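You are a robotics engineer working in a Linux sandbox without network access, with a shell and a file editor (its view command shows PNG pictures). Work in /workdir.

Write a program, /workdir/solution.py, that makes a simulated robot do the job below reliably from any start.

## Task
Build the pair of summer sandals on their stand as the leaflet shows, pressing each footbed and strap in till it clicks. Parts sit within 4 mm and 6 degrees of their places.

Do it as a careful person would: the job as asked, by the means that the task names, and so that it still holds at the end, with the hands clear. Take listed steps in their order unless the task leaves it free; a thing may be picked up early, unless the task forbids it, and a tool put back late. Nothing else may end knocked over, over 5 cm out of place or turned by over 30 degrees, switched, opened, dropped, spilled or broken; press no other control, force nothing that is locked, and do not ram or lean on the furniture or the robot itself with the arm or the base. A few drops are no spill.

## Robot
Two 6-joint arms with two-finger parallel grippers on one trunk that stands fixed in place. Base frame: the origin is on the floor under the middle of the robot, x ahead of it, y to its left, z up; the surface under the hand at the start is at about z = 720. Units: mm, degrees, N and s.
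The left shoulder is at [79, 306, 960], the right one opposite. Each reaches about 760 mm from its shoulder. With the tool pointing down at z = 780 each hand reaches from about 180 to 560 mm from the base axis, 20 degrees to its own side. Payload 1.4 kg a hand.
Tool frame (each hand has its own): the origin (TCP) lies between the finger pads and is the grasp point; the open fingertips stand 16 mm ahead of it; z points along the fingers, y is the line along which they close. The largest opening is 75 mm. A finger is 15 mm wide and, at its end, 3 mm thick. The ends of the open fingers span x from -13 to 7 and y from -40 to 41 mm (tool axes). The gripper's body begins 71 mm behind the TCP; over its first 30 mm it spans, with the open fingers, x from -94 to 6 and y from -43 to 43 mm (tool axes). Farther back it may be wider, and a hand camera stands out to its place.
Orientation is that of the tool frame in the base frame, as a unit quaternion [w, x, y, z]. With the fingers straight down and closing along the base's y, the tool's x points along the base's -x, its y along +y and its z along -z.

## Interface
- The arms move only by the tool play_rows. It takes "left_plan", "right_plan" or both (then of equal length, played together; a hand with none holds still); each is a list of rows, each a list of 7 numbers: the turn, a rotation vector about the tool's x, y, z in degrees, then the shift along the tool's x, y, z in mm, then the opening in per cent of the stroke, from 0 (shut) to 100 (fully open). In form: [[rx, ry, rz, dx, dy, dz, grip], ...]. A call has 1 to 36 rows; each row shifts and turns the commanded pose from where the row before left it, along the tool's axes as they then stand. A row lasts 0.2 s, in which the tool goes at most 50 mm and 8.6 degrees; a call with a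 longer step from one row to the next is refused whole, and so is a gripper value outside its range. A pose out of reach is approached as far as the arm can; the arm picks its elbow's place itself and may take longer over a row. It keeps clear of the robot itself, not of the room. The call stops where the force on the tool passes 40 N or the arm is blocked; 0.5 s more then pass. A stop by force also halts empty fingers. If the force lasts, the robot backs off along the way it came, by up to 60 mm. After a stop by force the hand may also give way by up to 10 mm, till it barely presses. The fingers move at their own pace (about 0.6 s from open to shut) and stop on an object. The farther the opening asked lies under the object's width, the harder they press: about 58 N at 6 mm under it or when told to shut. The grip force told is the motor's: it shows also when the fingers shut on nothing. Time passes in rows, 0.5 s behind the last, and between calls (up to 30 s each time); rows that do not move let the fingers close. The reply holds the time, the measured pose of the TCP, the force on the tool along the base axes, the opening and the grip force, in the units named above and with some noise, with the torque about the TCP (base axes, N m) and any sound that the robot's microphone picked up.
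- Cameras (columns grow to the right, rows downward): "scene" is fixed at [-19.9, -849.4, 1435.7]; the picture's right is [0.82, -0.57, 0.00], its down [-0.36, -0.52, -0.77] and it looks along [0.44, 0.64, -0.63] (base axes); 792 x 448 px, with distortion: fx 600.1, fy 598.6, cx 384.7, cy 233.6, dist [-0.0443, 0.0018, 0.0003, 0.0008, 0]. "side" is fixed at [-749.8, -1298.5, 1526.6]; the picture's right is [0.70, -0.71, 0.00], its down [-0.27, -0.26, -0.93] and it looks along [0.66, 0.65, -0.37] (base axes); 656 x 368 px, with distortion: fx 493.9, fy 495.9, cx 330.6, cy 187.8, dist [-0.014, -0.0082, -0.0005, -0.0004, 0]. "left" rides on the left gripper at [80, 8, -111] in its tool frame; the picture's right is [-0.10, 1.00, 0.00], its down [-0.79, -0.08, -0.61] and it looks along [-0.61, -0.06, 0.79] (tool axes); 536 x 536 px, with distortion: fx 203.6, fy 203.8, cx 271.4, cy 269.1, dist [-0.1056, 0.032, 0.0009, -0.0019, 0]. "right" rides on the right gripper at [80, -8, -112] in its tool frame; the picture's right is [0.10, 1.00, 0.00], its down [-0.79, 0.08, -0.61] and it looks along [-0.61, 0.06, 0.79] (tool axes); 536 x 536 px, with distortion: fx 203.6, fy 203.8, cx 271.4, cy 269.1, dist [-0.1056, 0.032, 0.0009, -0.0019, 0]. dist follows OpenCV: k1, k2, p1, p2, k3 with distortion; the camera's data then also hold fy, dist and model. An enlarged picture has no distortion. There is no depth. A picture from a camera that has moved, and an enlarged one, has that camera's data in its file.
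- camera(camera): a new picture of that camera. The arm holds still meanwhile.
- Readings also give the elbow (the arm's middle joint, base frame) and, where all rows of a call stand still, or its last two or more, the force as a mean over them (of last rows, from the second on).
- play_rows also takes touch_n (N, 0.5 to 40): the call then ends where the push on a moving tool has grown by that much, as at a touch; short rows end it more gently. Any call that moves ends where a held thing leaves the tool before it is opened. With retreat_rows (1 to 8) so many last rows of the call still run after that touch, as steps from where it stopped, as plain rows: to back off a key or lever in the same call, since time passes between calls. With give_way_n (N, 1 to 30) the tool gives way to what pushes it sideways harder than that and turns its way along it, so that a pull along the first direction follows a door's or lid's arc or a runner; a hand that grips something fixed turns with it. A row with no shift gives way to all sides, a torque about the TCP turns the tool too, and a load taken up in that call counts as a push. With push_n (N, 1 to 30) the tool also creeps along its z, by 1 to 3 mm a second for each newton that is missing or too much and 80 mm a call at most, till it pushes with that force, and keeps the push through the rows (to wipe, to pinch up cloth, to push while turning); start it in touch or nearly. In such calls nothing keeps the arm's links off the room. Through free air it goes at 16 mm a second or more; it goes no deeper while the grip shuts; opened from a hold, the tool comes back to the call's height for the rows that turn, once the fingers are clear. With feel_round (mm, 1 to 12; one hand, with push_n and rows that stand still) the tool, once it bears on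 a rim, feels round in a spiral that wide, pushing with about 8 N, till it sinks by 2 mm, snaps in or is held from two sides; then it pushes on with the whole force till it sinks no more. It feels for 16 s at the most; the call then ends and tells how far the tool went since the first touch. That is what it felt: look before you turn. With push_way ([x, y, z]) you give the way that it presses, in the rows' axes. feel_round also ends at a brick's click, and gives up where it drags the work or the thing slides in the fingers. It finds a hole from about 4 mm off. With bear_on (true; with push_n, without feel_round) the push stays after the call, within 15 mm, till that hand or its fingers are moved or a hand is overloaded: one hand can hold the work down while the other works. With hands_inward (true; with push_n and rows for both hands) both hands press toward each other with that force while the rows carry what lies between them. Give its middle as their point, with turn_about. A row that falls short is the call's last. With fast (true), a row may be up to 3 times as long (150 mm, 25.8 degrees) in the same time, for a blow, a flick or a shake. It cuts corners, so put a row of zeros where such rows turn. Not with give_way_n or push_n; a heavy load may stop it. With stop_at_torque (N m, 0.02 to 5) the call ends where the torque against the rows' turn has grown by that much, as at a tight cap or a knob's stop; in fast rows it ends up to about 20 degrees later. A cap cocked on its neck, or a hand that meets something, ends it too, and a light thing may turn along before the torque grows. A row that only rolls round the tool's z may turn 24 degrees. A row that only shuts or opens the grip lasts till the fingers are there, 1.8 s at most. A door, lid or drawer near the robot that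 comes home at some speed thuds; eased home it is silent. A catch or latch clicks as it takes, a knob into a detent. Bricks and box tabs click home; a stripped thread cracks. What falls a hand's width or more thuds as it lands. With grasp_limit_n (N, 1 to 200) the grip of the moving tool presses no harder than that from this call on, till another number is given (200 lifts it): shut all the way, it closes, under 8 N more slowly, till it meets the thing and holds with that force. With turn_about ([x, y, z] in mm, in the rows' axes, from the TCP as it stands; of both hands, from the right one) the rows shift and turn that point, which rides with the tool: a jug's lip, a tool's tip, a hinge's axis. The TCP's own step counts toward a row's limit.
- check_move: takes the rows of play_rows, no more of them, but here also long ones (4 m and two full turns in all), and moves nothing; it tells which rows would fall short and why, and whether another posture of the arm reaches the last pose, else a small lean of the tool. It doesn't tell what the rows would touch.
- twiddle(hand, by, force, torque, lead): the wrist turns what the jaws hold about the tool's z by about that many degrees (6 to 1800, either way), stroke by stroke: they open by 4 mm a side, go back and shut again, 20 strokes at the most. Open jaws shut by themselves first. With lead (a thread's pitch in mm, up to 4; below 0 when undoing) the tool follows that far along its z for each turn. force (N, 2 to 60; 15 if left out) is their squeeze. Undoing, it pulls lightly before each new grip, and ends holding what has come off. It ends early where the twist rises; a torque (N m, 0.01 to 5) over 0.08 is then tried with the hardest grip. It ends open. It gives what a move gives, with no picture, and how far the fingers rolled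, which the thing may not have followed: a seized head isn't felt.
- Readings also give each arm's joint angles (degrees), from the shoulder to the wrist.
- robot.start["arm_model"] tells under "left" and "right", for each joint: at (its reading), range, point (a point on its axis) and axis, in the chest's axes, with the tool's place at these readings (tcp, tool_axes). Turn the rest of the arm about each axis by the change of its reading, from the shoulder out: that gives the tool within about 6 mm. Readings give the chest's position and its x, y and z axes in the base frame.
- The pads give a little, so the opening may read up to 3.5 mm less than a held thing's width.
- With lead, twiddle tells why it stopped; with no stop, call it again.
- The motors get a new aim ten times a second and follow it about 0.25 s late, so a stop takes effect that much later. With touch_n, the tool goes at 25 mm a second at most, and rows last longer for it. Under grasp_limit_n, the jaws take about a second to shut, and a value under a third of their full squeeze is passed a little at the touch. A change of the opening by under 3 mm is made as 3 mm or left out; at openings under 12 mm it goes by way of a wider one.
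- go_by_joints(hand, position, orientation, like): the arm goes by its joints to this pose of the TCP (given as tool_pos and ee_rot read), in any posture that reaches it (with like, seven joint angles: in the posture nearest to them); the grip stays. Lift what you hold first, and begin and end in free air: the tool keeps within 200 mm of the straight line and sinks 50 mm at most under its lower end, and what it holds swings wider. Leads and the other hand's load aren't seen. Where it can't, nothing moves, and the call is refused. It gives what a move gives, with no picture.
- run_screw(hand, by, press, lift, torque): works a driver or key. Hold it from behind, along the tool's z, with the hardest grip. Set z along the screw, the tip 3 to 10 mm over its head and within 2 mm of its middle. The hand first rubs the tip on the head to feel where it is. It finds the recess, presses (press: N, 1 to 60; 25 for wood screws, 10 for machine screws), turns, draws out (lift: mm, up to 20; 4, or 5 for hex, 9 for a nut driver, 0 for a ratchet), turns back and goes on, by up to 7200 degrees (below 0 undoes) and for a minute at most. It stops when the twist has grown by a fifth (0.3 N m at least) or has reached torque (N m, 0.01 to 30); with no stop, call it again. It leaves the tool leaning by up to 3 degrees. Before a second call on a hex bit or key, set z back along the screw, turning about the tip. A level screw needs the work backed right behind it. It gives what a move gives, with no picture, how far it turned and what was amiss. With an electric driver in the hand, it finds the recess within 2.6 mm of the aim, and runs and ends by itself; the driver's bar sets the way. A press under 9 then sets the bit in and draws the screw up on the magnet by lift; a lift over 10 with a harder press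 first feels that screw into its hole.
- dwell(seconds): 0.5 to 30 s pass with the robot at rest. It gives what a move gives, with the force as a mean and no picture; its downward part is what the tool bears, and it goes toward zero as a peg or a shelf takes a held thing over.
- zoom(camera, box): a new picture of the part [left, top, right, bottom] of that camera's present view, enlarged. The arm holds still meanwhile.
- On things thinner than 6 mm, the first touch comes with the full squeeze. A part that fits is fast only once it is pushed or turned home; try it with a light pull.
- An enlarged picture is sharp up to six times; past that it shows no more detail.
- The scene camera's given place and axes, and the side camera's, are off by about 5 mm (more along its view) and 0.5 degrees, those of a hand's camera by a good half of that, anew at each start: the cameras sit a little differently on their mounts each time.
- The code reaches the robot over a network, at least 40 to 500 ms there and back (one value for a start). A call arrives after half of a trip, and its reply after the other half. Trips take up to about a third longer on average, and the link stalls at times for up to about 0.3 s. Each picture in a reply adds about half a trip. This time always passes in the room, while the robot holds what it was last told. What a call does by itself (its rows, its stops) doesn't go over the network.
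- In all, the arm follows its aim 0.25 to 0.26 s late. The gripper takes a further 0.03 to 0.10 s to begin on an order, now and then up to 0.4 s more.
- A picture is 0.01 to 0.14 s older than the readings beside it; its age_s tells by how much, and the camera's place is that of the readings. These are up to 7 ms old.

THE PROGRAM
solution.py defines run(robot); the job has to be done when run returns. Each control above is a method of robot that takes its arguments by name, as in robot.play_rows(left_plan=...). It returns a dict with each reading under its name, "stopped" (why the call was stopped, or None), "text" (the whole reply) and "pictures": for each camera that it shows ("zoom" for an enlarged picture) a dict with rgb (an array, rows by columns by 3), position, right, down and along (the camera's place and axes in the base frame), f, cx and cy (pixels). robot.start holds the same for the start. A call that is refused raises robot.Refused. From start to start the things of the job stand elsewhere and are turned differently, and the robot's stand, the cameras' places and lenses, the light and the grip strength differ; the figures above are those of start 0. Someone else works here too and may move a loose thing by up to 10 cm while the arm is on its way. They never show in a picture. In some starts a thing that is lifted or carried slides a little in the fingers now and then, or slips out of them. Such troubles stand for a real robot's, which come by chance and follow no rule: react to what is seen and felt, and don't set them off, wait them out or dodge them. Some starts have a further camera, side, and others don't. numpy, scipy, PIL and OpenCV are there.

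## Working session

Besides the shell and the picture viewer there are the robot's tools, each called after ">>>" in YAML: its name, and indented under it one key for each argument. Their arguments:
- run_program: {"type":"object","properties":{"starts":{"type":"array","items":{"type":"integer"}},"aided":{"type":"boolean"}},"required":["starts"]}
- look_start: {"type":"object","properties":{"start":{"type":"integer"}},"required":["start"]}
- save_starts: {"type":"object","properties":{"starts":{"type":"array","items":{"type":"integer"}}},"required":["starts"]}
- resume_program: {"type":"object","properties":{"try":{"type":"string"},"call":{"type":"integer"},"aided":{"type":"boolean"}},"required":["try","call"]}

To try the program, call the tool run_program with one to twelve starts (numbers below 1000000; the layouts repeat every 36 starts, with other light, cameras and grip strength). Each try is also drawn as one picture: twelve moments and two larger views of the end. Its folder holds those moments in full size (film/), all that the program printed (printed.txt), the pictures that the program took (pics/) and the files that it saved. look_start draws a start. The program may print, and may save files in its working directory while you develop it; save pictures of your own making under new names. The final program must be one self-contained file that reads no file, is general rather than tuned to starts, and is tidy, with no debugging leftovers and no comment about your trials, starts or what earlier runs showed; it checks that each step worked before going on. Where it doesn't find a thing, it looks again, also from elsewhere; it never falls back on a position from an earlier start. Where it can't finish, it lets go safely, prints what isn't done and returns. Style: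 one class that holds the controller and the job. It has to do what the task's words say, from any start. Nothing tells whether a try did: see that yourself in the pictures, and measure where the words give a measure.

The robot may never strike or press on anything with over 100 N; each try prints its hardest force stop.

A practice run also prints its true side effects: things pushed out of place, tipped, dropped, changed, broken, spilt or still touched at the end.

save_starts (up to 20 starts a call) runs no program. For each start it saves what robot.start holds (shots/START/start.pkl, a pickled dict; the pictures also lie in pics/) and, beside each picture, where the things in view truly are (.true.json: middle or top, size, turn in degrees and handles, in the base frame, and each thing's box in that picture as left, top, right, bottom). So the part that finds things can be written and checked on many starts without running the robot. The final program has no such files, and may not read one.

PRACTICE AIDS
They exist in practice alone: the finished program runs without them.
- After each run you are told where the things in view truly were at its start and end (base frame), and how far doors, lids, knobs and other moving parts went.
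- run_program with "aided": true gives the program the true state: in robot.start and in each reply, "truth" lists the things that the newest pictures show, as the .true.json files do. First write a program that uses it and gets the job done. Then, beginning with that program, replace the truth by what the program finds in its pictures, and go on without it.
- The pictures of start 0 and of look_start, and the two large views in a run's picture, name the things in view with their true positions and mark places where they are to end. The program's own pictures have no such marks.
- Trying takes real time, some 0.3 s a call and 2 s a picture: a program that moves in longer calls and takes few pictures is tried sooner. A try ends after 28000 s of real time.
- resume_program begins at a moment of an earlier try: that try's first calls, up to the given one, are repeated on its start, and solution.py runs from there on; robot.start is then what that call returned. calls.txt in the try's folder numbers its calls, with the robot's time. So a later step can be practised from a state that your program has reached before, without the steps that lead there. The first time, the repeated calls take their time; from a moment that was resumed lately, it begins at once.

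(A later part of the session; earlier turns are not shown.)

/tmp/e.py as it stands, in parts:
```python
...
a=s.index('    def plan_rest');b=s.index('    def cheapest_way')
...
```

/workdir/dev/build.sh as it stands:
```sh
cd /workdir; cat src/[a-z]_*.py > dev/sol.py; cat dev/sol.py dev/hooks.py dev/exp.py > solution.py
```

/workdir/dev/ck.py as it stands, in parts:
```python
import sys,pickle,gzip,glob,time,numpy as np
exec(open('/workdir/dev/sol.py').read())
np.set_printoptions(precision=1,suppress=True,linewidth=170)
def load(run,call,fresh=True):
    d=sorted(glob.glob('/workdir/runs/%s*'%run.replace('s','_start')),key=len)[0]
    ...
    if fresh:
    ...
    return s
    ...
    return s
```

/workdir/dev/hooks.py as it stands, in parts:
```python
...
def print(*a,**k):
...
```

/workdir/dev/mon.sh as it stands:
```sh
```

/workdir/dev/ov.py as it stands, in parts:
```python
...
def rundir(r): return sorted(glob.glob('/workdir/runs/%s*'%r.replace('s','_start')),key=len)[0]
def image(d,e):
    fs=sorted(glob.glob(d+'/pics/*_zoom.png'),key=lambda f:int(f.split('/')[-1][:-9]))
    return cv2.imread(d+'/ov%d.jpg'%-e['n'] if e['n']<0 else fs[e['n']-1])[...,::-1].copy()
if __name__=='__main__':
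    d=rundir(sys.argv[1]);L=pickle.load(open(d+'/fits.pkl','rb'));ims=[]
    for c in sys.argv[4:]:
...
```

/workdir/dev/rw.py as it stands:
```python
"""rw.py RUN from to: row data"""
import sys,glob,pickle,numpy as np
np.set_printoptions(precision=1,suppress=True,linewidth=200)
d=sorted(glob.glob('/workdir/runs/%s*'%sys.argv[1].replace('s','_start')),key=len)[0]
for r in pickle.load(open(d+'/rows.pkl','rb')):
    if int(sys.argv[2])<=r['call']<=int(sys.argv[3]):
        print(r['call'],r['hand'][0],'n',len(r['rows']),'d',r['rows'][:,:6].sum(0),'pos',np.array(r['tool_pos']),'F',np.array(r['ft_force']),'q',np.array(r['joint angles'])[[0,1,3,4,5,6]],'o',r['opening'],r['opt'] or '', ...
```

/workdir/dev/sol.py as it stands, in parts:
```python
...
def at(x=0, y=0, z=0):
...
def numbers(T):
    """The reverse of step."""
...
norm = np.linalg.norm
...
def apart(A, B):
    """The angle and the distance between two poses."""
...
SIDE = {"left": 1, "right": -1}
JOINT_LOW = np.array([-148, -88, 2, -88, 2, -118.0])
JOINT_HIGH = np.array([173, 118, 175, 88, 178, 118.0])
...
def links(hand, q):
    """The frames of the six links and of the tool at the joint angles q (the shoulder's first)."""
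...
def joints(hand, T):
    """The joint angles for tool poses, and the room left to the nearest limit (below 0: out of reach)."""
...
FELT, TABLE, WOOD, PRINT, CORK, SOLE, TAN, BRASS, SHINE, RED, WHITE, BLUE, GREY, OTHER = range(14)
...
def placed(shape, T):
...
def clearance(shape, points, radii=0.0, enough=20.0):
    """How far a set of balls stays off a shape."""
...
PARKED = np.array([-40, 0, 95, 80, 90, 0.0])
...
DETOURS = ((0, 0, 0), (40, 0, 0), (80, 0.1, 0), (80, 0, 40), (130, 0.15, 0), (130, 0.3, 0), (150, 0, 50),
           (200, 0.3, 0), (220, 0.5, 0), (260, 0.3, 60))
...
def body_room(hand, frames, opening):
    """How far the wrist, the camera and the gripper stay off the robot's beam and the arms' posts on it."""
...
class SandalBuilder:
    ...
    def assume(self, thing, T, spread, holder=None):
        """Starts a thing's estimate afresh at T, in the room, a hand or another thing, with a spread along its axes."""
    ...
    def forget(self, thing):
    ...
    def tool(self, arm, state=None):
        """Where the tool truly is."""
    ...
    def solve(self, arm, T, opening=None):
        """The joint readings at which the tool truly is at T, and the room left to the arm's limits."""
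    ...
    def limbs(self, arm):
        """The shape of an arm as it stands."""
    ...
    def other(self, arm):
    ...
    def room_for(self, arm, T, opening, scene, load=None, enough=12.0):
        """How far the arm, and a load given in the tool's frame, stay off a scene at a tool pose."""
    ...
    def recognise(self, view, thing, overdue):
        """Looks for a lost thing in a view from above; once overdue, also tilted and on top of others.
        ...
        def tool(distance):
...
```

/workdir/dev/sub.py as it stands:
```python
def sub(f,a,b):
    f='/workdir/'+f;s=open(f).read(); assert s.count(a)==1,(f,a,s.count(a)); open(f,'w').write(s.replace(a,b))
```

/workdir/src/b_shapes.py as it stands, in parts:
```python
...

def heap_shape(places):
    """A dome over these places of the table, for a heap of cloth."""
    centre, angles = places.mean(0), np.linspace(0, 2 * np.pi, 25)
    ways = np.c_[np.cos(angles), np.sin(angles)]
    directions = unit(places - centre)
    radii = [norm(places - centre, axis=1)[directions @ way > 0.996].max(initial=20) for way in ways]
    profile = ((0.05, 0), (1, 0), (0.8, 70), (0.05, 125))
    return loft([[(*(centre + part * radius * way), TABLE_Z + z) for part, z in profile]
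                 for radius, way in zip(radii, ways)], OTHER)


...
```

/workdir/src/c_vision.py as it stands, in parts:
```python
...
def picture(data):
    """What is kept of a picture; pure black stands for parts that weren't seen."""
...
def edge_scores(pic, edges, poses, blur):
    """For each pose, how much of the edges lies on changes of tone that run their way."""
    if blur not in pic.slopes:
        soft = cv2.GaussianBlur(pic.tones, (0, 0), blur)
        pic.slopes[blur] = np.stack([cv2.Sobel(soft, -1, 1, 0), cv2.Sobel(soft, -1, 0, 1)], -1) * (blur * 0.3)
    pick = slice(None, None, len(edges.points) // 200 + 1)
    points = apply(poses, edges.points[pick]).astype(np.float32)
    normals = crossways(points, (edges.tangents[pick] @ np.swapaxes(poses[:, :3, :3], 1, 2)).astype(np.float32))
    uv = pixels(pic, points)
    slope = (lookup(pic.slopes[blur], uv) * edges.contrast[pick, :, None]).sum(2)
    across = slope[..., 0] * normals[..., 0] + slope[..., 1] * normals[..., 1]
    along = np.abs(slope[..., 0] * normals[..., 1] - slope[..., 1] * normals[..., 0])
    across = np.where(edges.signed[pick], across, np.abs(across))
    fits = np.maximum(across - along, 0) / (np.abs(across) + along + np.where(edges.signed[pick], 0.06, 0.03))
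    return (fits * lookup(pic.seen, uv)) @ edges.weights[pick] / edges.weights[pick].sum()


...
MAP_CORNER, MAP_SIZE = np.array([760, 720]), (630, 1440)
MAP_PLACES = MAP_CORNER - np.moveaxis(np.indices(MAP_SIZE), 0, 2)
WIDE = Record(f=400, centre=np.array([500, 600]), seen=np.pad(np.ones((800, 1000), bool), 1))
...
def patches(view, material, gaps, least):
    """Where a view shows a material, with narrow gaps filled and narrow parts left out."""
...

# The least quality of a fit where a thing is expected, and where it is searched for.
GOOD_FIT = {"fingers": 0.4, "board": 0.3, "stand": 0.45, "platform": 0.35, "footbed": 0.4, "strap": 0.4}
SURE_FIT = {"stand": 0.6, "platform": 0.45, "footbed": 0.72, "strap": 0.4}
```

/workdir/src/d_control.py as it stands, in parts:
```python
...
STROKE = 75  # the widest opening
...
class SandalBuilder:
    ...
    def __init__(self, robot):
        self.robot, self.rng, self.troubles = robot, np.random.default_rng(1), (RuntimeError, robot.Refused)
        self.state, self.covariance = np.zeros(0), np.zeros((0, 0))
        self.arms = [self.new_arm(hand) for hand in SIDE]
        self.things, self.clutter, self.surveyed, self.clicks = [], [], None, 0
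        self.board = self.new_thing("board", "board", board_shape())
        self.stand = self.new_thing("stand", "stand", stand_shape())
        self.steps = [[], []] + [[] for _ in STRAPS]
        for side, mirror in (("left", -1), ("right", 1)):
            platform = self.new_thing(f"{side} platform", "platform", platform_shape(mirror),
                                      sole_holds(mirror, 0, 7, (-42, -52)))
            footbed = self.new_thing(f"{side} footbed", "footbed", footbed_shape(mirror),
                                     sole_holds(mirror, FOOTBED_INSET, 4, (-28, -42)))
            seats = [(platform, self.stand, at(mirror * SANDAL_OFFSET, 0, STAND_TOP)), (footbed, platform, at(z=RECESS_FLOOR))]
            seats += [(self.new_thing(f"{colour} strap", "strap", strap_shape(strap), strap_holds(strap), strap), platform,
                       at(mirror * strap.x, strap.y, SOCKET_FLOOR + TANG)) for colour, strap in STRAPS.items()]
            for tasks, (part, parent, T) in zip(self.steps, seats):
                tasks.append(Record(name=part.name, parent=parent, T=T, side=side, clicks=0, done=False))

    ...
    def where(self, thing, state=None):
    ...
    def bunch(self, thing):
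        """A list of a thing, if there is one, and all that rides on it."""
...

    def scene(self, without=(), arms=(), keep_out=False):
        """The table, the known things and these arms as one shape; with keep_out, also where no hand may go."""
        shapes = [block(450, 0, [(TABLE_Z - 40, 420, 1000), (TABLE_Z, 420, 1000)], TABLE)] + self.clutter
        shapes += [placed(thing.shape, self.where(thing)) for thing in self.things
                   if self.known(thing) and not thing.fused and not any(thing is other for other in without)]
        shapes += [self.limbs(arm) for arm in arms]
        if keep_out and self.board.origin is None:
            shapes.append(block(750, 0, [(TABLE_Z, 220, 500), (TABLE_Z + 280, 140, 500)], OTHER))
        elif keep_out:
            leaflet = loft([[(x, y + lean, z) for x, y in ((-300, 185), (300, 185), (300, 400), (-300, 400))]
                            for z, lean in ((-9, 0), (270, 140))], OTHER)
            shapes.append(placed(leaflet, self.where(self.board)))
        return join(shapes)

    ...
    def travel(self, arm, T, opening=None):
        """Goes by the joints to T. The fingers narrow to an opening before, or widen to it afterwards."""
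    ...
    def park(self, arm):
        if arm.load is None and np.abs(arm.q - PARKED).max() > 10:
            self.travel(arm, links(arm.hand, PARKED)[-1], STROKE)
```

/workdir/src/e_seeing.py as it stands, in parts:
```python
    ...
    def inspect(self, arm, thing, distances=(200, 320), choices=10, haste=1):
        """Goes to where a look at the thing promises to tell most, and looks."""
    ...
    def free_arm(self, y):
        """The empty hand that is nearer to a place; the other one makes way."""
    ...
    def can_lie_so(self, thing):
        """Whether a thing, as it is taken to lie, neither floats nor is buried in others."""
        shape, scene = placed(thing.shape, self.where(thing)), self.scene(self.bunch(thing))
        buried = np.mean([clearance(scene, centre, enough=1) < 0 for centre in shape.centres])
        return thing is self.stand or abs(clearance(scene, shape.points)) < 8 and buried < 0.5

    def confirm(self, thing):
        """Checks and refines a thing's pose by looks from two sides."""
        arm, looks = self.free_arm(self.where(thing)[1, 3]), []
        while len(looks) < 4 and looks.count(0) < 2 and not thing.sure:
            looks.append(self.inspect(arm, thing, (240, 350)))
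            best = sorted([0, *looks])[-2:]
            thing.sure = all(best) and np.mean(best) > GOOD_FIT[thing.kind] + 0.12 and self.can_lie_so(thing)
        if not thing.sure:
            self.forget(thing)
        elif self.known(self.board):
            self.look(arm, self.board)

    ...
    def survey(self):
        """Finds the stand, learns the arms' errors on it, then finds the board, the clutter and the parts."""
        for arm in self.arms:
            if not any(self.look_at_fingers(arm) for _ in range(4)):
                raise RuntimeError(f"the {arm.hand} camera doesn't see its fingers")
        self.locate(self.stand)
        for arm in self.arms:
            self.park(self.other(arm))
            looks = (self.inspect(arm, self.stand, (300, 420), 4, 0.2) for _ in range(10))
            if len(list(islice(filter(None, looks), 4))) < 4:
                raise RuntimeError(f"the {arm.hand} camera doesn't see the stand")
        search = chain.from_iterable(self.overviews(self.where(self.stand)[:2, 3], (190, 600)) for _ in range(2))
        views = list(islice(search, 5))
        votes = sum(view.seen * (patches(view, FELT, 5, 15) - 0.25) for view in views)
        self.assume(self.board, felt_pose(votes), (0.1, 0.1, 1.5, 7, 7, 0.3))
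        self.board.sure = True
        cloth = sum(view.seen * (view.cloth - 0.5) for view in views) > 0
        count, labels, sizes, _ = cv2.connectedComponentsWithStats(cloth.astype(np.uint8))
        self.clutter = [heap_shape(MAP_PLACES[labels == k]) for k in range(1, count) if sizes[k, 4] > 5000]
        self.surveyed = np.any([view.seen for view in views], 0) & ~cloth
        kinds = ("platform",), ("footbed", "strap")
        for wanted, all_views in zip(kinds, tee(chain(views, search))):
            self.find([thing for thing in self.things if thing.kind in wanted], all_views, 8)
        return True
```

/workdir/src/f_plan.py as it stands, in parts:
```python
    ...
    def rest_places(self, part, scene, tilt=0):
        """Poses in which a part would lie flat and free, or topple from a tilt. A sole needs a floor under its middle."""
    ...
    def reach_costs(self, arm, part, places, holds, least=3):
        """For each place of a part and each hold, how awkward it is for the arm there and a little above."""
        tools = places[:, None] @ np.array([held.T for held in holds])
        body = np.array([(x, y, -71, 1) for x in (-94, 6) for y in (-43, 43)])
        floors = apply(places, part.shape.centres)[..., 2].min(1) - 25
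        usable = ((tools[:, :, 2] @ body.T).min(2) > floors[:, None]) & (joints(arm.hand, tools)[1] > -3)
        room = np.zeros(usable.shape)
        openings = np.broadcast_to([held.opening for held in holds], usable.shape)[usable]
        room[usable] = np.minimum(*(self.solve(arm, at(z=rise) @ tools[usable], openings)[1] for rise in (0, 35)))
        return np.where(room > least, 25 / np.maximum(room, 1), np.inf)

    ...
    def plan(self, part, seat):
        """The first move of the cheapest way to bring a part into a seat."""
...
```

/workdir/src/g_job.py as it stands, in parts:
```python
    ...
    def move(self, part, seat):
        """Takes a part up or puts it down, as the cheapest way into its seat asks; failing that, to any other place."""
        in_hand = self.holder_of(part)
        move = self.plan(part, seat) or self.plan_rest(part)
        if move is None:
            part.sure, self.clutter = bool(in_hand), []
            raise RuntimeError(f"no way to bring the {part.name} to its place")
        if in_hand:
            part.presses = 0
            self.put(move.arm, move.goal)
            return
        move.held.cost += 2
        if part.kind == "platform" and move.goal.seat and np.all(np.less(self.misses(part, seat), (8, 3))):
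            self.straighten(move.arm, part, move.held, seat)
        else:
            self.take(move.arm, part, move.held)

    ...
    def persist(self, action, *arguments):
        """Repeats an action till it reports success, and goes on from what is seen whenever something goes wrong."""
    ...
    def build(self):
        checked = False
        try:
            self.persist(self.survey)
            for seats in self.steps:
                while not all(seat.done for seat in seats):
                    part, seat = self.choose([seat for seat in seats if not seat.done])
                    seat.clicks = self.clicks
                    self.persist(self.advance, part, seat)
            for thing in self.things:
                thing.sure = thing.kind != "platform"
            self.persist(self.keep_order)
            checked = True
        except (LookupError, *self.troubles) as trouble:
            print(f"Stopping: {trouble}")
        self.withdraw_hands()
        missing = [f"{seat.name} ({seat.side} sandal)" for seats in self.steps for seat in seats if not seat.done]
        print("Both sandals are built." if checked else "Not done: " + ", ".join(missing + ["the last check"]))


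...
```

```bash
cd /workdir/dev; cat > /tmp/e3.py <<'EOF'
import sys; sys.path.insert(0,'/workdir/dev')
from sub import sub
sub('src/e_seeing.py','''        shape, scene = placed(thing.shape, self.where(thing)), self.scene(self.bunch(thing))
        buried = np.mean([clearance(scene, centre, enough=1) < 0 for centre in shape.centres])
        return thing is self.stand or abs(clearance(scene, shape.points)) < 8 and buried < 0.5
''','''        shape, firm = placed(thing.shape, self.where(thing)), self.scene(self.bunch(thing), cloth=False)
        floats = clearance(self.scene(self.bunch(thing)), shape.points) > 8
        inside = [clearance(firm, centre, enough=1) < 0 for centre in shape.centres]
        return not floats and clearance(firm, shape.points) > -8 and np.mean(inside) < 0.5
''')
sub('src/e_seeing.py','''        """Checks and refines a thing's pose by looks from two sides."""
        arm, looks = self.free_arm(self.where(thing)[1, 3]), []
        while len(looks) < 4 and looks.count(0) < 2 and not thing.sure:
            looks.append(self.inspect(arm, thing, (240, 350)))
            best = sorted([0, *looks])[-2:]
            thing.sure = all(best) and np.mean(best) > GOOD_FIT[thing.kind] + 0.12 and self.can_lie_so(thing)
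''','''        """Checks and refines a thing's pose by looks from two sides that agree."""
        arm, looks, first = self.free_arm(self.where(thing)[1, 3]), [], 0
        while len(looks) < 5 and looks.count(0) < 2 and not thing.sure:
            before, is_part = self.where(thing), thing is not self.stand
            looks.append(self.inspect(arm, thing, (240, 350)))
            if is_part and sum(apart(before, self.where(thing))) > 15:
                first = len(looks) - 1
            best = sorted([0, *looks[first:]])[-2:]
            thing.sure = all(best) and np.mean(best) > PROVEN_FIT[thing.kind] and (not is_part or self.can_lie_so(thing))
''')
sub('src/c_vision.py','''# The least quality of a fit where a thing is expected, and where it is searched for.
''','''# The least quality of a fit where a thing is expected, where it is searched for, and to prove that it is found.
''')
sub('src/c_vision.py','''"footbed": 0.72, "strap": 0.4}''','''"footbed": 0.72, "strap": 0.4}
PROVEN_FIT = {"stand": 0.6, "platform": 0.48, "footbed": 0.6, "strap": 0.62}''')
sub('src/d_control.py','''    def scene(self, without=(), arms=(), keep_out=False):''','''    def scene(self, without=(), arms=(), keep_out=False, cloth=True):''')
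sub('src/d_control.py','''TABLE)] + self.clutter
''','''TABLE)]
        shapes += [heap.snug if self.brushing else heap.wide for heap in self.heaps if cloth]
''')
sub('src/d_control.py','''        self.things, self.clutter, self.surveyed, self.clicks = [], [], None, 0
''','''        self.things, self.heaps, self.brushing, self.surveyed, self.clicks = [], [], False, None, 0
''')
sub('src/e_seeing.py','''        self.clutter = [heap_shape(MAP_PLACES[labels == k]) for k in range(1, count) if sizes[k, 4] > 5000]
''','''        heaps = [MAP_PLACES[labels == k] for k in range(1, count) if sizes[k, 4] > 5000]
        self.heaps = [Record(wide=heap_shape(places, 1), snug=heap_shape(places, 0.85)) for places in heaps]
''')
sub('src/e_seeing.py','the board, the clutter and the parts','the board, any cloth and the parts')
sub('src/b_shapes.py','''def heap_shape(places):
    """A dome over these places of the table, for a heap of cloth."""''','''def heap_shape(places, scale):
    """A dome over these places of the table, for a heap of cloth."""''')
sub('src/b_shapes.py','''    profile = ((0.05, 0), (1, 0), (0.8, 70), (0.05, 125))
''','''    profile = scale * np.array([(0.05, 0), (1, 0), (0.8, 70), (0.05, 125)])
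''')
sub('src/g_job.py','''            part.sure, self.clutter = bool(in_hand), []
''','''            # Once the part has been looked at again, the hand may come near enough to cloth to brush its hem.
            part.sure, self.brushing = bool(in_hand), True
''')
sub('src/g_job.py','''                    seat.clicks = self.clicks
                    self.persist(self.advance, part, seat)
''','''                    seat.clicks = self.clicks
                    self.persist(self.advance, part, seat)
                    self.brushing = False
''')
EOF
python3 /tmp/e3.py; sh build.sh; grep -n "clutter" ../src/*.py off.py | cut -c1-170; cat >> ck.py <<'EOF'
_load=load
def load(run,call,fresh=True):
    s=_load(run,call,fresh)
    if not hasattr(s,'heaps'): s.heaps=[Record(wide=h,snug=h) for h in s.clutter];s.brushing=False
    return s
EOF
cd ..; python3 dev/lg.py 025s23 625 660 | cut -c1-300; python3 dev/rw.py 025s23 637 642 | cut -c1-250; python3 dev/lg.py 025s27 880 960 | cut -c1-400
```

```text
 r:lp.66/151 r:lp.70/159 plat [1.7 1.1] clicked True
[625 t=1325] TAKE right white strap at [311.6 -492.8 736.4] w 2.6 toolz [2. 3. -9.] cost 4.4 q [-59. 39. 120. 32. 73. 51.] r:ws.75/123 s1.3(1) s0.6(2) r:ws.72/96!9
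[636 t=1356] PUT right white strap left opening 4.4 toolz [10. -2. 0.] cost 1.5 q [54. 72. 96. -79. 156. -93.]
[639] TEST DROP at row 1 of 12
Trying again: the right arm was held up on its way
[640 t=1379] BACK OFF
[641 t=1380] PUT right white strap REST [422.3 -307.6 738.1] opening 4.1 toolz [-1. 2. -10.] cost 0.0 q [-15. 41. 109. 37. 79. 58.]
[643] TEST DROP at row 18 of 36 [643] HEARD thud [[0.7, -0.5, 0.2]]
Trying again: the white strap slipped out of the fingers
[644 t=1398] BACK OFF
[644 t=1398] LOCATE left platform
[644 t=1398] CONFIRM left platform r:ST.81/121 r:lp.78/341 r:ST.87/133 r:lp.83/319 r:BO.94/27 sure True
[652 t=1414] LOCATE right platform
[652 t=1414] CONFIRM right platform r:ST.82/93 r:rp.73/342 r:ST.75/87 r:rp.73/324 r:BO.94/36 sure True
[659 t=1427] LOCATE white strap
[659 t=1427] OVERVIEW right [459 -309]
637 r n 36 d [  2.4 -36.  -82.5  -9.6 190.9  -1.2] pos [ 469.2 -454.6  823.3] F [ 1.5 -0.2 -0.7] q [-19.7  33.4  98.3  26.4  95.6  11.4] o 4.4   
638 r n 36 d [  40.1  -54.5  -98.2 -393.8  202.7 -196.9] pos [520.9 -14.2 906.7] F [-0.6 -0.6  1.2] q [ 49.8  58.4  96.4 -66.3 152.3 -92.1] o 4.4   
639 r n 4 d [ -0.   -0.    0.    2.7  27.7 -17.5] pos [502.9 -14.  879.9] F [ 0.7 -0.6  0.7] q [ 51.5  61.6  98.4 -71.5 154.  -92. ] o 13.3   
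640 r n 1 d [0. 0. 0. 0. 0. 0.] pos [502.7 -14.9 879.2] F [-0.8 -0.3  0.9] q [ 51.5  61.7  98.3 -71.4 154.4 -92. ] o 4.1   
641 r n 1 d [-0.   0.6  0.6  3.   0.7  1.8] pos [504.3 -17.4 879.4] F [-1.3  1.   0.2] q [ 51.2  61.7  98.3 -71.4 154.5 -91.9] o 4.1   
642 r n 36 d [-39.8  27.2  64.  204.3 -75.9 169.6] pos [ 585.4 -243.   836.4] F [ 0.5 -0.2 -0.7] q [ 12.5  43.4  84.   18.5 109.1  -5.1] o 4.1   
 r:ws.64/132!6 r:ws.66/131!6
[885 t=1950] PUT right white strap left opening 3.5 toolz [10. -1. -0.] cost 1.5 q [54. 81. 69. -59. 150. -93.] r:ws.66/106 r:ws.67/106 r:ST.00/0 l:ST.85/36 l:ws.87/91 r:lp.67/257 r:lp.67/258 l:lp.77/134 r:ws.67/106 r:ws.67/106 l:ws.86/92 s3.2(4) r:lp.62/223 r:lp.63/224 l:lp.84/124 r:ws.65/95 r:ws.65/95 l:ws.85/97 s2.1(4) r:lp.61/198 r:lp.63/201 l:lp.76/179 r:ws.62/83 r:ws.64/83!3 l:ws.86/88 in:Tr
[925 t=2026] PRESS white strap [0. 0. 51.6]
Trying again: no free way for the right arm
[925 t=2026] BACK OFF in:True [0.3 1.8 0.4 0.2 -0.2 2.3]
[928 t=2039] PRESS white strap [0. 0. 51.6]
Trying again: no free way for the right arm
[928 t=2039] BACK OFF in:True [0.3 1.8 0.4 0.2 -0.2 2.3]
[928 t=2039] PRESS white strap [0. 0. 51.6]
Trying again: no free way for the right arm
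[928 t=2039] BACK OFF in:True [0.3 1.8 0.4 0.2 -0.2 2.3]
[928 t=2039] TAKE left white strap at [548.3 59.2 767.7] w 19.9 toolz [-0. -7. -7.] cost 4.2 q [17. 60. 55. 50. 48. -66.]
Trying again: no free way for the right arm
[928 t=2039] BACK OFF in:True [0.3 1.8 0.4 0.2 -0.2 2.3]
[928 t=2039] TAKE left white strap at [548.3 59.2 767.7] w 19.9 toolz [-0. -5. -9.] cost 3.0 q [14. 63. 55. 56. 62. 108.]
Trying again: no free way for the right arm
[928 t=2039] BACK OFF in:True [0.3 1.8 0.4 0.2 -0.2 2.3]
[928 t=2039] TAKE left white strap at [548.3 59.2 767.7] w 19.9 toolz [-0. -7. -7.] cost 4.2 q [11. 63. 62. 46. 47. 106.]
Trying again: no free way for the right arm
[928 t=2039] BACK OFF in:True [0.3 1.8 0.4 0.2 -0.2 2.3]
[928 t=2039] TAKE right white strap at [548.3 59.2 767.7] w 2.6 toolz [10. 2. -2.] cost 7.4 q [47. 61. 97. -56. 127. 54.] r:ws.81/35 s0.5(2) s0.6(1) s3.2(1) r:ws.80/67!11
[943 t=2085] PUT right white strap left opening 4.5 toolz [10. 1. -1.] cost 0.5 q [48. 64. 97. -63. 129. 59.] r:ws.80/71 r:ST.00/0 l:ST.96/73 l:ws.92/92 r:lp.54/148 r:lp.64/150 l:lp.57/218 l:lp.69/227 r:ws.81/71 l:ws.91/93 s0.9(2) r:lp.70/82 r:lp.71/83 l:lp.55/190 l:lp.72/205!3 r:ws.79/72 l:ws.85/88 s1.4(4) s2.7(4)
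```

```bash
cd /workdir; grep -h "stopped in" runs/025_start23/log.txt | cut -c1-160 | head; python3 dev/rw.py 025s27 916 929 | cut -c1-200; cd dev; cat > /tmp/t.py <<'EOF'
import sys; sys.path.insert(0,'/workdir/dev')
from ck import *
s=load('025s27',928);arm=s.arms[1];print([a.q for a in s.arms],arm.opening,arm.bumps)
T=links(arm.hand,PARKED)[-1];start=s.tool(arm);print(numbers(start))
scene=s.scene([], [s.other(arm)], keep_out=True)
room=lambda tool,sc=scene:s.room_for(arm,tool,arm.opening,sc,None,16)
print(room(start),room(start,s.scene()),room(start,s.limbs(s.other(arm))),room(T),s.solve(arm,start)[1])
ends=joints(arm.hand,np.array([start,T]))[0];end_rooms=np.array([room(start),room(T)]);shoulder=np.array([60,300*SIDE[arm.hand]])
for rise,inward,ahead in DETOURS:
    raised=np.array([start,T]);raised[:,:2,3]+=inward*(shoulder-raised[:,:2,3])+(ahead,0);raised[:,2,3]=np.maximum(raised[:,2,3],raised[:,2,3].min()+rise)
    corners=np.array([ends[0],*np.clip(joints(arm.hand,raised)[0],JOINT_LOW+6,JOINT_HIGH-6),ends[1]])
    lengths=np.r_[0,np.cumsum(norm(np.diff(corners,axis=0)*(1.5,1.5,1,.8,.8,.6),axis=1)+1e-6)]
    gone=lengths[-1]*(1-np.cos(np.linspace(0,np.pi,int(lengths[-1]/3.5)+4)))/2
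    route=np.stack([np.interp(gone,lengths,c) for c in corners.T],1)
    needs=np.minimum((end_rooms-2.5+.5*np.c_[gone,lengths[-1]-gone]).min(1),14)
    body=body_room(arm.hand,links(arm.hand,route),arm.opening);tools=links(arm.hand,route)[-1]
    r=np.array([room(t) for t in tools]);k=np.argmin(r-needs)
    print(rise,inward,ahead,'body %.0f'%body.min(),'worst',k,len(r),'%.1f need %.1f'%(r[k],needs[k]),'things %.1f'%room(tools[k],s.scene()),'other %.1f'%room(tools[k],s.limbs(s.other(arm))),tools[k][:3,3],corners[1])
EOF
python3 /tmp/t.py
```

```text
   [446]  stopped in row 8 (right hand): the held thing left the tool; the comma [[-2.0, 1.5, 0.1]]
   [865] HEARD snap stopped in row 2 (left hand): the force on the tool passed its limit a [[0.8, -0.9, 0.5]]
916 r n 1 d [-0. -0. -0. -0.  0.  0.] pos [532.   70.6 823.3] F [-0.3 -1.4  0.3] q [ 54.2  81.3  67.6 -58.6 150.5 -93.7] o 20.2   
917 r n 6 d [ -0.1  -0.    0.    3.1   0.5 -32. ] pos [501.2  70.6 818.5] F [ 1.   2.  -1.2] q [ 57.   79.1  74.7 -63.4 153.2 -93.5] o 20.2   
918 r n 4 d [ -0.    0.   -0.    2.2 -29.9  -0.1] pos [500.3  70.4 849.7] F [ 0.7  2.  -1.2] q [ 57.1  73.2  78.9 -61.7 153.2 -93.5] o 20.2   
919 r n 1 d [ 0.  0. -0.  0.  0.  0.] pos [500.1  69.3 850.1] F [ 0.  -0.3  0.2] q [ 57.1  73.3  78.8 -61.9 153.7 -93.6] o 74.9   
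926 l n 1 d [-0.3  0.3 -0.3 -0.3  2.2  1.2] pos [ 477.4   66.2 1006.4] F [ 0.   1.4 -0.3] q [ 34.5  29.6  64.5  56.4 107.1   6.6] o 74.9   
927 r n 4 d [  0.    0.5   0.2   1.7   0.2 -30.2] pos [470.3  71.9 848.2] F [ 0.   1.5 -0.1] q [ 60.1  71.4  83.9 -64.9 156.6 -93.3] o 74.9   
928 r n 5 d [ -0.    0.   -0.    2.5 -34.9  -0. ] pos [470.7  72.8 883.6] F [ 0.9  1.8 -1.4] q [ 60.1  65.6  86.2 -61.5 157.  -93.2] o 74.9   
929 l n 36 d [ -7.7  34.7 -60.9 205.8 446.5 -14.2] pos [ 259.1  457.2 1019.2] F [2.  0.9 0.7] q [-38.2   2.2  92.8  80.7  91.    3.5] o 74.9   
[array([ 34.5,  29.6,  64.5,  56.4, 107.1,   6.6]), array([ 60.1,  65.6,  86.2, -61.6, 156.9, -93.2])] 74.9 0
[-69.9  71.7 -77.8 476.8  65.2 880.7]
16.0 16.0 16.0 16.0 21.065794984442704
0 0 0 body 69 worst 20 68 -36.1 need 14.0 things 16.0 other -36.1 [596.6 -70.5 914.9] [ 59.   65.9  87.4 -63.7 155.5 -95.4]
40 0 0 body 69 worst 22 69 -43.9 need 14.0 things 16.0 other -43.9 [589.6 -70.8 945.4] [ 59.   59.3  89.7 -59.4 155.5 -95.4]
80 0.1 0 body 67 worst 29 80 -30.2 need 14.0 things 16.0 other -30.2 [538.4 -85.8 973.5] [ 61.2  45.1 107.8 -63.3 157.7 -95.5]
80 0 40 body 69 worst 24 71 -34.9 need 14.0 things 16.0 other -34.9 [618.  -83.8 972.5] [ 55.3  57.1  82.4 -49.9 151.7 -95.4]
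130 0.15 0 body 69 worst 25 85 -10.7 need 14.0 things 16.0 other -10.7 [ 418.8    7.3 1011.1] [ 62.5  33.2 114.5 -58.2 159.  -95.5]
130 0.3 0 body 60 worst 28 99 -0.8 need 14.0 things 16.0 other -0.8 [382.   -7.3 990.6] [ 67.5  21.5 134.8 -66.9 164.  -95.7]
150 0 50 body 69 worst 24 74 -54.9 need 14.0 things 16.0 other -54.9 [ 595.9  -28.7 1031.6] [ 54.4  50.   78.1 -38.4 150.9 -95.4]
200 0.3 0 body 68 worst 27 98 -16.4 need 14.0 things 16.0 other -16.4 [ 403.6   18.1 1026.5] [ 67.5   9.5 129.3 -49.4 164.  -95.7]
220 0.5 0 body 66 worst 26 117 -15.6 need 14.0 things 16.0 other -15.6 [ 403.6   46.2 1002. ] [ 78.9 -14.2 147.  -44.9 172.  -97.2]
260 0.3 60 body 69 worst 25 97 -27.2 need 14.0 things 16.0 other -27.2 [ 454.    26.5 1045.9] [ 58.9   8.7 114.8 -33.9 155.4 -95.4]
```

```bash
cd /workdir/dev; cat > /tmp/e4.py <<'EOF'
import sys; sys.path.insert(0,'/workdir/dev')
from sub import sub
sub('src/d_control.py','''        if arm.load is None and np.abs(arm.q - PARKED).max() > 10:
            self.travel(arm, links(arm.hand, PARKED)[-1], STROKE)''','''        """Takes an empty hand out of the way; if the other one bars its way, that goes first."""
        if arm.load is None and np.abs(arm.q - PARKED).max() > 10:
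            home, other = links(arm.hand, PARKED)[-1], self.other(arm)
            if other.load is None and self.route(arm, home) is None:
                self.travel(other, links(other.hand, PARKED)[-1], STROKE)
            self.travel(arm, home, STROKE)''')
EOF
python3 /tmp/e4.py; sh build.sh; cd ..; python3 dev/lg.py 025s22 700 800 | cut -c1-520; echo; python3 dev/lg.py 025s28 690 760 | cut -c1-620
```

```text
 l:rs.85/140 s0.9(3) s1.2(2) l:rs.87/91!5
[713 t=1625] PUT left red strap REST [408.2 193.5 737.9] opening 4.8 toolz [7. 1. -7.] cost 0.1 q [14. 27. 147. -34. 104. 17.] l:rs.87/98 s1.2(4) l:rs.85/146
[726 t=1656] TAKE left red strap at [407.5 194. 738.1] w 2.6 toolz [8. 1. -6.] cost 8.6 q [14. 34. 157. -66. 104. 11.] l:rs.85/127 s1.1(2) s0.9(2) l:rs.91/53!3
[737 t=1676] PUT left red strap left opening 4.5 toolz [6. -2. -8.] cost 3.6 q [72. 57. 77. 19. 115. -110.] l:rs.92/76!3 l:ST.84/46 r:ST.88/36 r:rs.81/136!4 l:lp.85/203 r:lp.71/178 l:rs.92/56 r:rs.85/129
Trying again: the red strap can't be put down as it is held
[748 t=1702] BACK OFF
[750 t=1711] PUT left red strap left opening 4.5 toolz [5. -3. -8.] cost 5.2 q [71. 54. 83. 13. 111. -108.] l:rs.94/56 l:ST.86/51 r:ST.90/62 r:rs.95/66 l:lp.83/196 r:lp.79/215 l:rs.94/58 r:rs.93/67 s0.9(2) l:lp.80/190 r:lp.78/216 l:rs.94/58 r:rs.92/64 l:lp.79/190 r:lp.79/219 l:rs.95/56 r:rs.94/63 in:True [8.2 -0.3 -0. 0.3 -2.8 9.9] s4.1(1) l:ST.82/51 r:ST.73/96 l:lp.75/196 r:lp.78/240 plat [0.9 1.1] l:rs.95/87!3 r:rs.96/95 in:True [-0.2 0.6 0.8 -0.4 -0.4 0.3]
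[784 t=1759] PRESS red strap [0. 0. 34.8] r:ST.80/84 r:rs.82/111 s1.5(2) [796] HEARD snap [[-0.2, -0.1, 16.3]] r:ST.76/85

 l:ws.86/128!15
[696 t=1429] PUT left white strap right opening 5.0 toolz [10. -1. -1.] cost 2.2 q [62. 63. 99. -65. 147. 60.] l:ws.79/76 l:ST.00/0 r:ST.79/75 r:ws.88/88 l:rp.70/154 l:rp.73/155 r:rp.64/248 r:rp.64/248 l:ws.77/77 r:ws.87/89 s1.0(1) l:rp.71/89 r:rp.64/239 r:rp.66/238 l:ws.79/73 r:ws.85/92 s0.5(2) l:rp.66/69 l:rp.72/71!4 r:rp.63/234 r:rp.62/223 l:ws.83/41 r:ws.88/88 in:True [0.2 0. -0.2 -0.8 -0. 6. ]
Trying again: a pose is out of the left arm's reach
[723 t=1482] BACK OFF
[725 t=1484] LOCATE white strap
[725 t=1484] CONFIRM white strap r:ST.65/85 r:ST.79/64 r:ws.94/81!7 r:ST.85/90 r:ws.86/124!6 r:BO.90/68 sure True in:True [0.1 -0.4 -0.1 1. -0.2 2.7]
[736 t=1518] PRESS white strap [0. 0. 51.6] r:ST.87/64 r:ws.86/117 s1.3(1) [744] HEARD snap [[0.9, -0.3, 11.8]] r:ST.86/60 r:rp.70/252 r:rp.69/252 plat [1.3 1.2] clicked True
[749 t=1536] TAKE right white strap at [302. -475.6 744. ] w 2.6 toolz [-1. 2. -10.] cost 3.6 q [-39. 51. 92. 52. 85. -49.] r:ws.78/136 s1.1(2) s1.1(1) s1.1(1) r:ws.78/129!3
[760 t=1560] PUT right white strap left opening 3.0 toolz [10. -1. -1.] cost 3.6 q [60. 63. 105. -69. 155. -83.]
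```

```bash
cd /workdir; cat dev/mon.sh; tail -3 /tmp/mon.txt 2>/dev/null; ls -l --time-style=full-iso /tmp/mon.txt; dmesg 2>/dev/null | grep -i -c "oom\|killed"; dmesg 2>/dev/null | grep -i "killed" | tail -5 | cut -c1-200; for n in 3 25 13 18 24 22; do stat -c '%n %y' runs/025_start$n/log.txt runs/025_start$n/ov10.jpg; done; grep -h "^calls" runs/025*/log.txt; free -m
```

```text
02:36:17 379 3605 0.49 n=1 21 13 5 
02:36:37 477 3507 1.23 n=1 21 16 5 
02:36:57 385 3598 0.88 n=1 21 13 5 
-rw-r--r-- 1 agent agent 11049 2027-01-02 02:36:57.287564930 +0000 /tmp/mon.txt
0
runs/025_start3/log.txt 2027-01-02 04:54:39.579913419 +0000
runs/025_start3/ov10.jpg 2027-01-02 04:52:24.938111277 +0000
runs/025_start25/log.txt 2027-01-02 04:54:41.351913494 +0000
runs/025_start25/ov10.jpg 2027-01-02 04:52:24.051907703 +0000
runs/025_start13/log.txt 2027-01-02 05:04:51.391939224 +0000
runs/025_start13/ov10.jpg 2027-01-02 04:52:22.792964523 +0000
runs/025_start18/log.txt 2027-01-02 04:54:33.947913182 +0000
runs/025_start18/ov10.jpg 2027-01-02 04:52:55.846005954 +0000
runs/025_start24/log.txt 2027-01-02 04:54:33.599913167 +0000
runs/025_start24/ov10.jpg 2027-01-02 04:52:53.623947835 +0000
runs/025_start22/log.txt 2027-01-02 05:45:41.484042565 +0000
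runs/025_start22/ov10.jpg 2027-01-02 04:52:45.422142648 +0000
calls 775 cpu 223 MB 497
calls 1223 cpu 288 MB 517
calls 954 cpu 241 MB 511
calls 1167 cpu 327 MB 515
calls 950 cpu 279 MB 516
calls 1309 cpu 409 MB 511
calls 1573 cpu 602 MB 782
               total        used        free      shared  buff/cache   available
Mem:            3984         383        3412          13         444        3601
Swap:              0           0           0
```

```bash
sort -k2 -n -r /tmp/mon.txt | head -4; wc -l /tmp/mon.txt; head -1 /tmp/mon.txt; cd /workdir; ls -l --time-style=full-iso runs/023_start1/log.txt runs/024_start13/log.txt | cut -c30-
```

```text
01:06:45 2639 1345 2.43 n=33 469 450 447 
01:07:25 2078 1905 2.32 n=33 444 262 227 
01:07:05 1927 2057 2.33 n=33 263 261 261 
01:07:45 1864 2120 2.81 n=33 259 224 224 
282 /tmp/mon.txt
01:03:05 329 3654 1.16 n=1 21 13 5 
7 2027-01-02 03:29:42.571698436 +0000 runs/023_start1/log.txt
6 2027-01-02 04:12:23.291806443 +0000 runs/024_start13/log.txt
```

```bash
cd /workdir/dev; cat > /tmp/e5.py <<'EOF'
import sys; sys.path.insert(0,'/workdir/dev')
from sub import sub
sub('src/c_vision.py','''        soft = cv2.GaussianBlur(pic.tones, (0, 0), blur)
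        pic.slopes[blur] = np.stack([cv2.Sobel(soft, -1, 1, 0), cv2.Sobel(soft, -1, 0, 1)], -1) * (blur * 0.3)
''','''        soft = cv2.GaussianBlur(pic.tones, (0, 0), blur) * (blur * 0.3)
        pic.slopes[blur] = np.stack([cv2.Sobel(soft, -1, 1, 0), cv2.Sobel(soft, -1, 0, 1)], -1, dtype=np.float16)
''')
sub('src/c_vision.py','''MAP_PLACES = MAP_CORNER - np.moveaxis(np.indices(MAP_SIZE), 0, 2)''','''MAP_PLACES = (MAP_CORNER - np.moveaxis(np.indices(MAP_SIZE), 0, 2)).astype(np.float32)''')
sub('src/f_plan.py','''        room[usable] = np.minimum(*(self.solve(arm, at(z=rise) @ tools[usable], openings)[1] for rise in (0, 35)))
''','''        room[usable] = np.minimum(*(self.solve(arm, at(z=rise) @ tools[usable], openings)[1] for rise in (0, 35)))
''')
EOF
python3 /tmp/e5.py; sh build.sh; cat > /tmp/t.py <<'EOF'
import sys; sys.path.insert(0,'/workdir/dev')
from ck import *
import tracemalloc,resource
from ov import rundir
print('base',resource.getrusage(0).ru_maxrss//1000)
s=load('025s34',1004);d=rundir('025s34');L=pickle.load(open(d+'/fits.pkl','rb'))
th=s.task[0];s.forget(th)
tracemalloc.start()
for c in (386,310,1184):
    e=min([e for e in L if e['n']<0],key=lambda e:abs(e['call']-c));c=e['call']
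    view=Record(**vars(picture({'rgb':cv2.imread(d+'/ov%d.jpg'%c)[...,::-1].copy(),**e['cam']})),camera=e['C'],arm=s.arms[e['hand']=='right'])
    view.cloth=patches(view,RED,19,41);tracemalloc.reset_peak()
    t=time.time();r=s.recognise(view,th,1)
    print(c,r,'%.1fs'%(time.time()-t),numbers(s.where(th)) if r else '',np.array(tracemalloc.get_traced_memory())//1e6,{k:v.dtype for k,v in view.slopes.items()})
    if r: s.forget(th)
del view
e=[e for e in L if e['call']==392][0];s.assume(th,e['C']@e['Z'],np.ones(6));print(s.can_lie_so(th))
tracemalloc.reset_peak();t=time.time();m=s.plan(th,s.task[1]);print(time.time()-t,np.array(tracemalloc.get_traced_memory())//1e6,resource.getrusage(0).ru_maxrss//1000)
tracemalloc.reset_peak();s.rest_places(th,s.scene());print(np.array(tracemalloc.get_traced_memory())//1e6)
EOF
python3 /tmp/t.py
```

```text
base 116
386 True 4.0s [  -4.1 -129.3 -121.9  247.7  338.7  749. ] [ 99. 148.] {('field', 1): dtype('complex64'), ('field', 2): dtype('complex64'), ('field', 3): dtype('complex64'), 4: dtype('float16'), 3: dtype('float16'), 2: dtype('float16'), 1.5: dtype('float16'), 6: dtype('float16'), 8: dtype('float16')}
310 True 4.4s [ 33.8  26.1  43.9 526.   89.6 808.8] [110. 159.] {('field', 1): dtype('complex64'), ('field', 2): dtype('complex64'), ('field', 3): dtype('complex64'), 8: dtype('float16'), 6: dtype('float16'), 4: dtype('float16'), 3: dtype('float16'), 2: dtype('float16'), 1.5: dtype('float16'), 12: dtype('float16')}
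1191 True 4.3s [  2.  132.7 120.6 248.4 337.2 740.9] [110. 159.] {('field', 1): dtype('complex64'), ('field', 2): dtype('complex64'), ('field', 3): dtype('complex64'), 3: dtype('float16'), 2: dtype('float16'), 1.5: dtype('float16'), 4: dtype('float16'), 8: dtype('float16'), 6: dtype('float16'), 12: dtype('float16')}
True
18.086846351623535 [  0. 137.] 414
[ 0. 40.]
```

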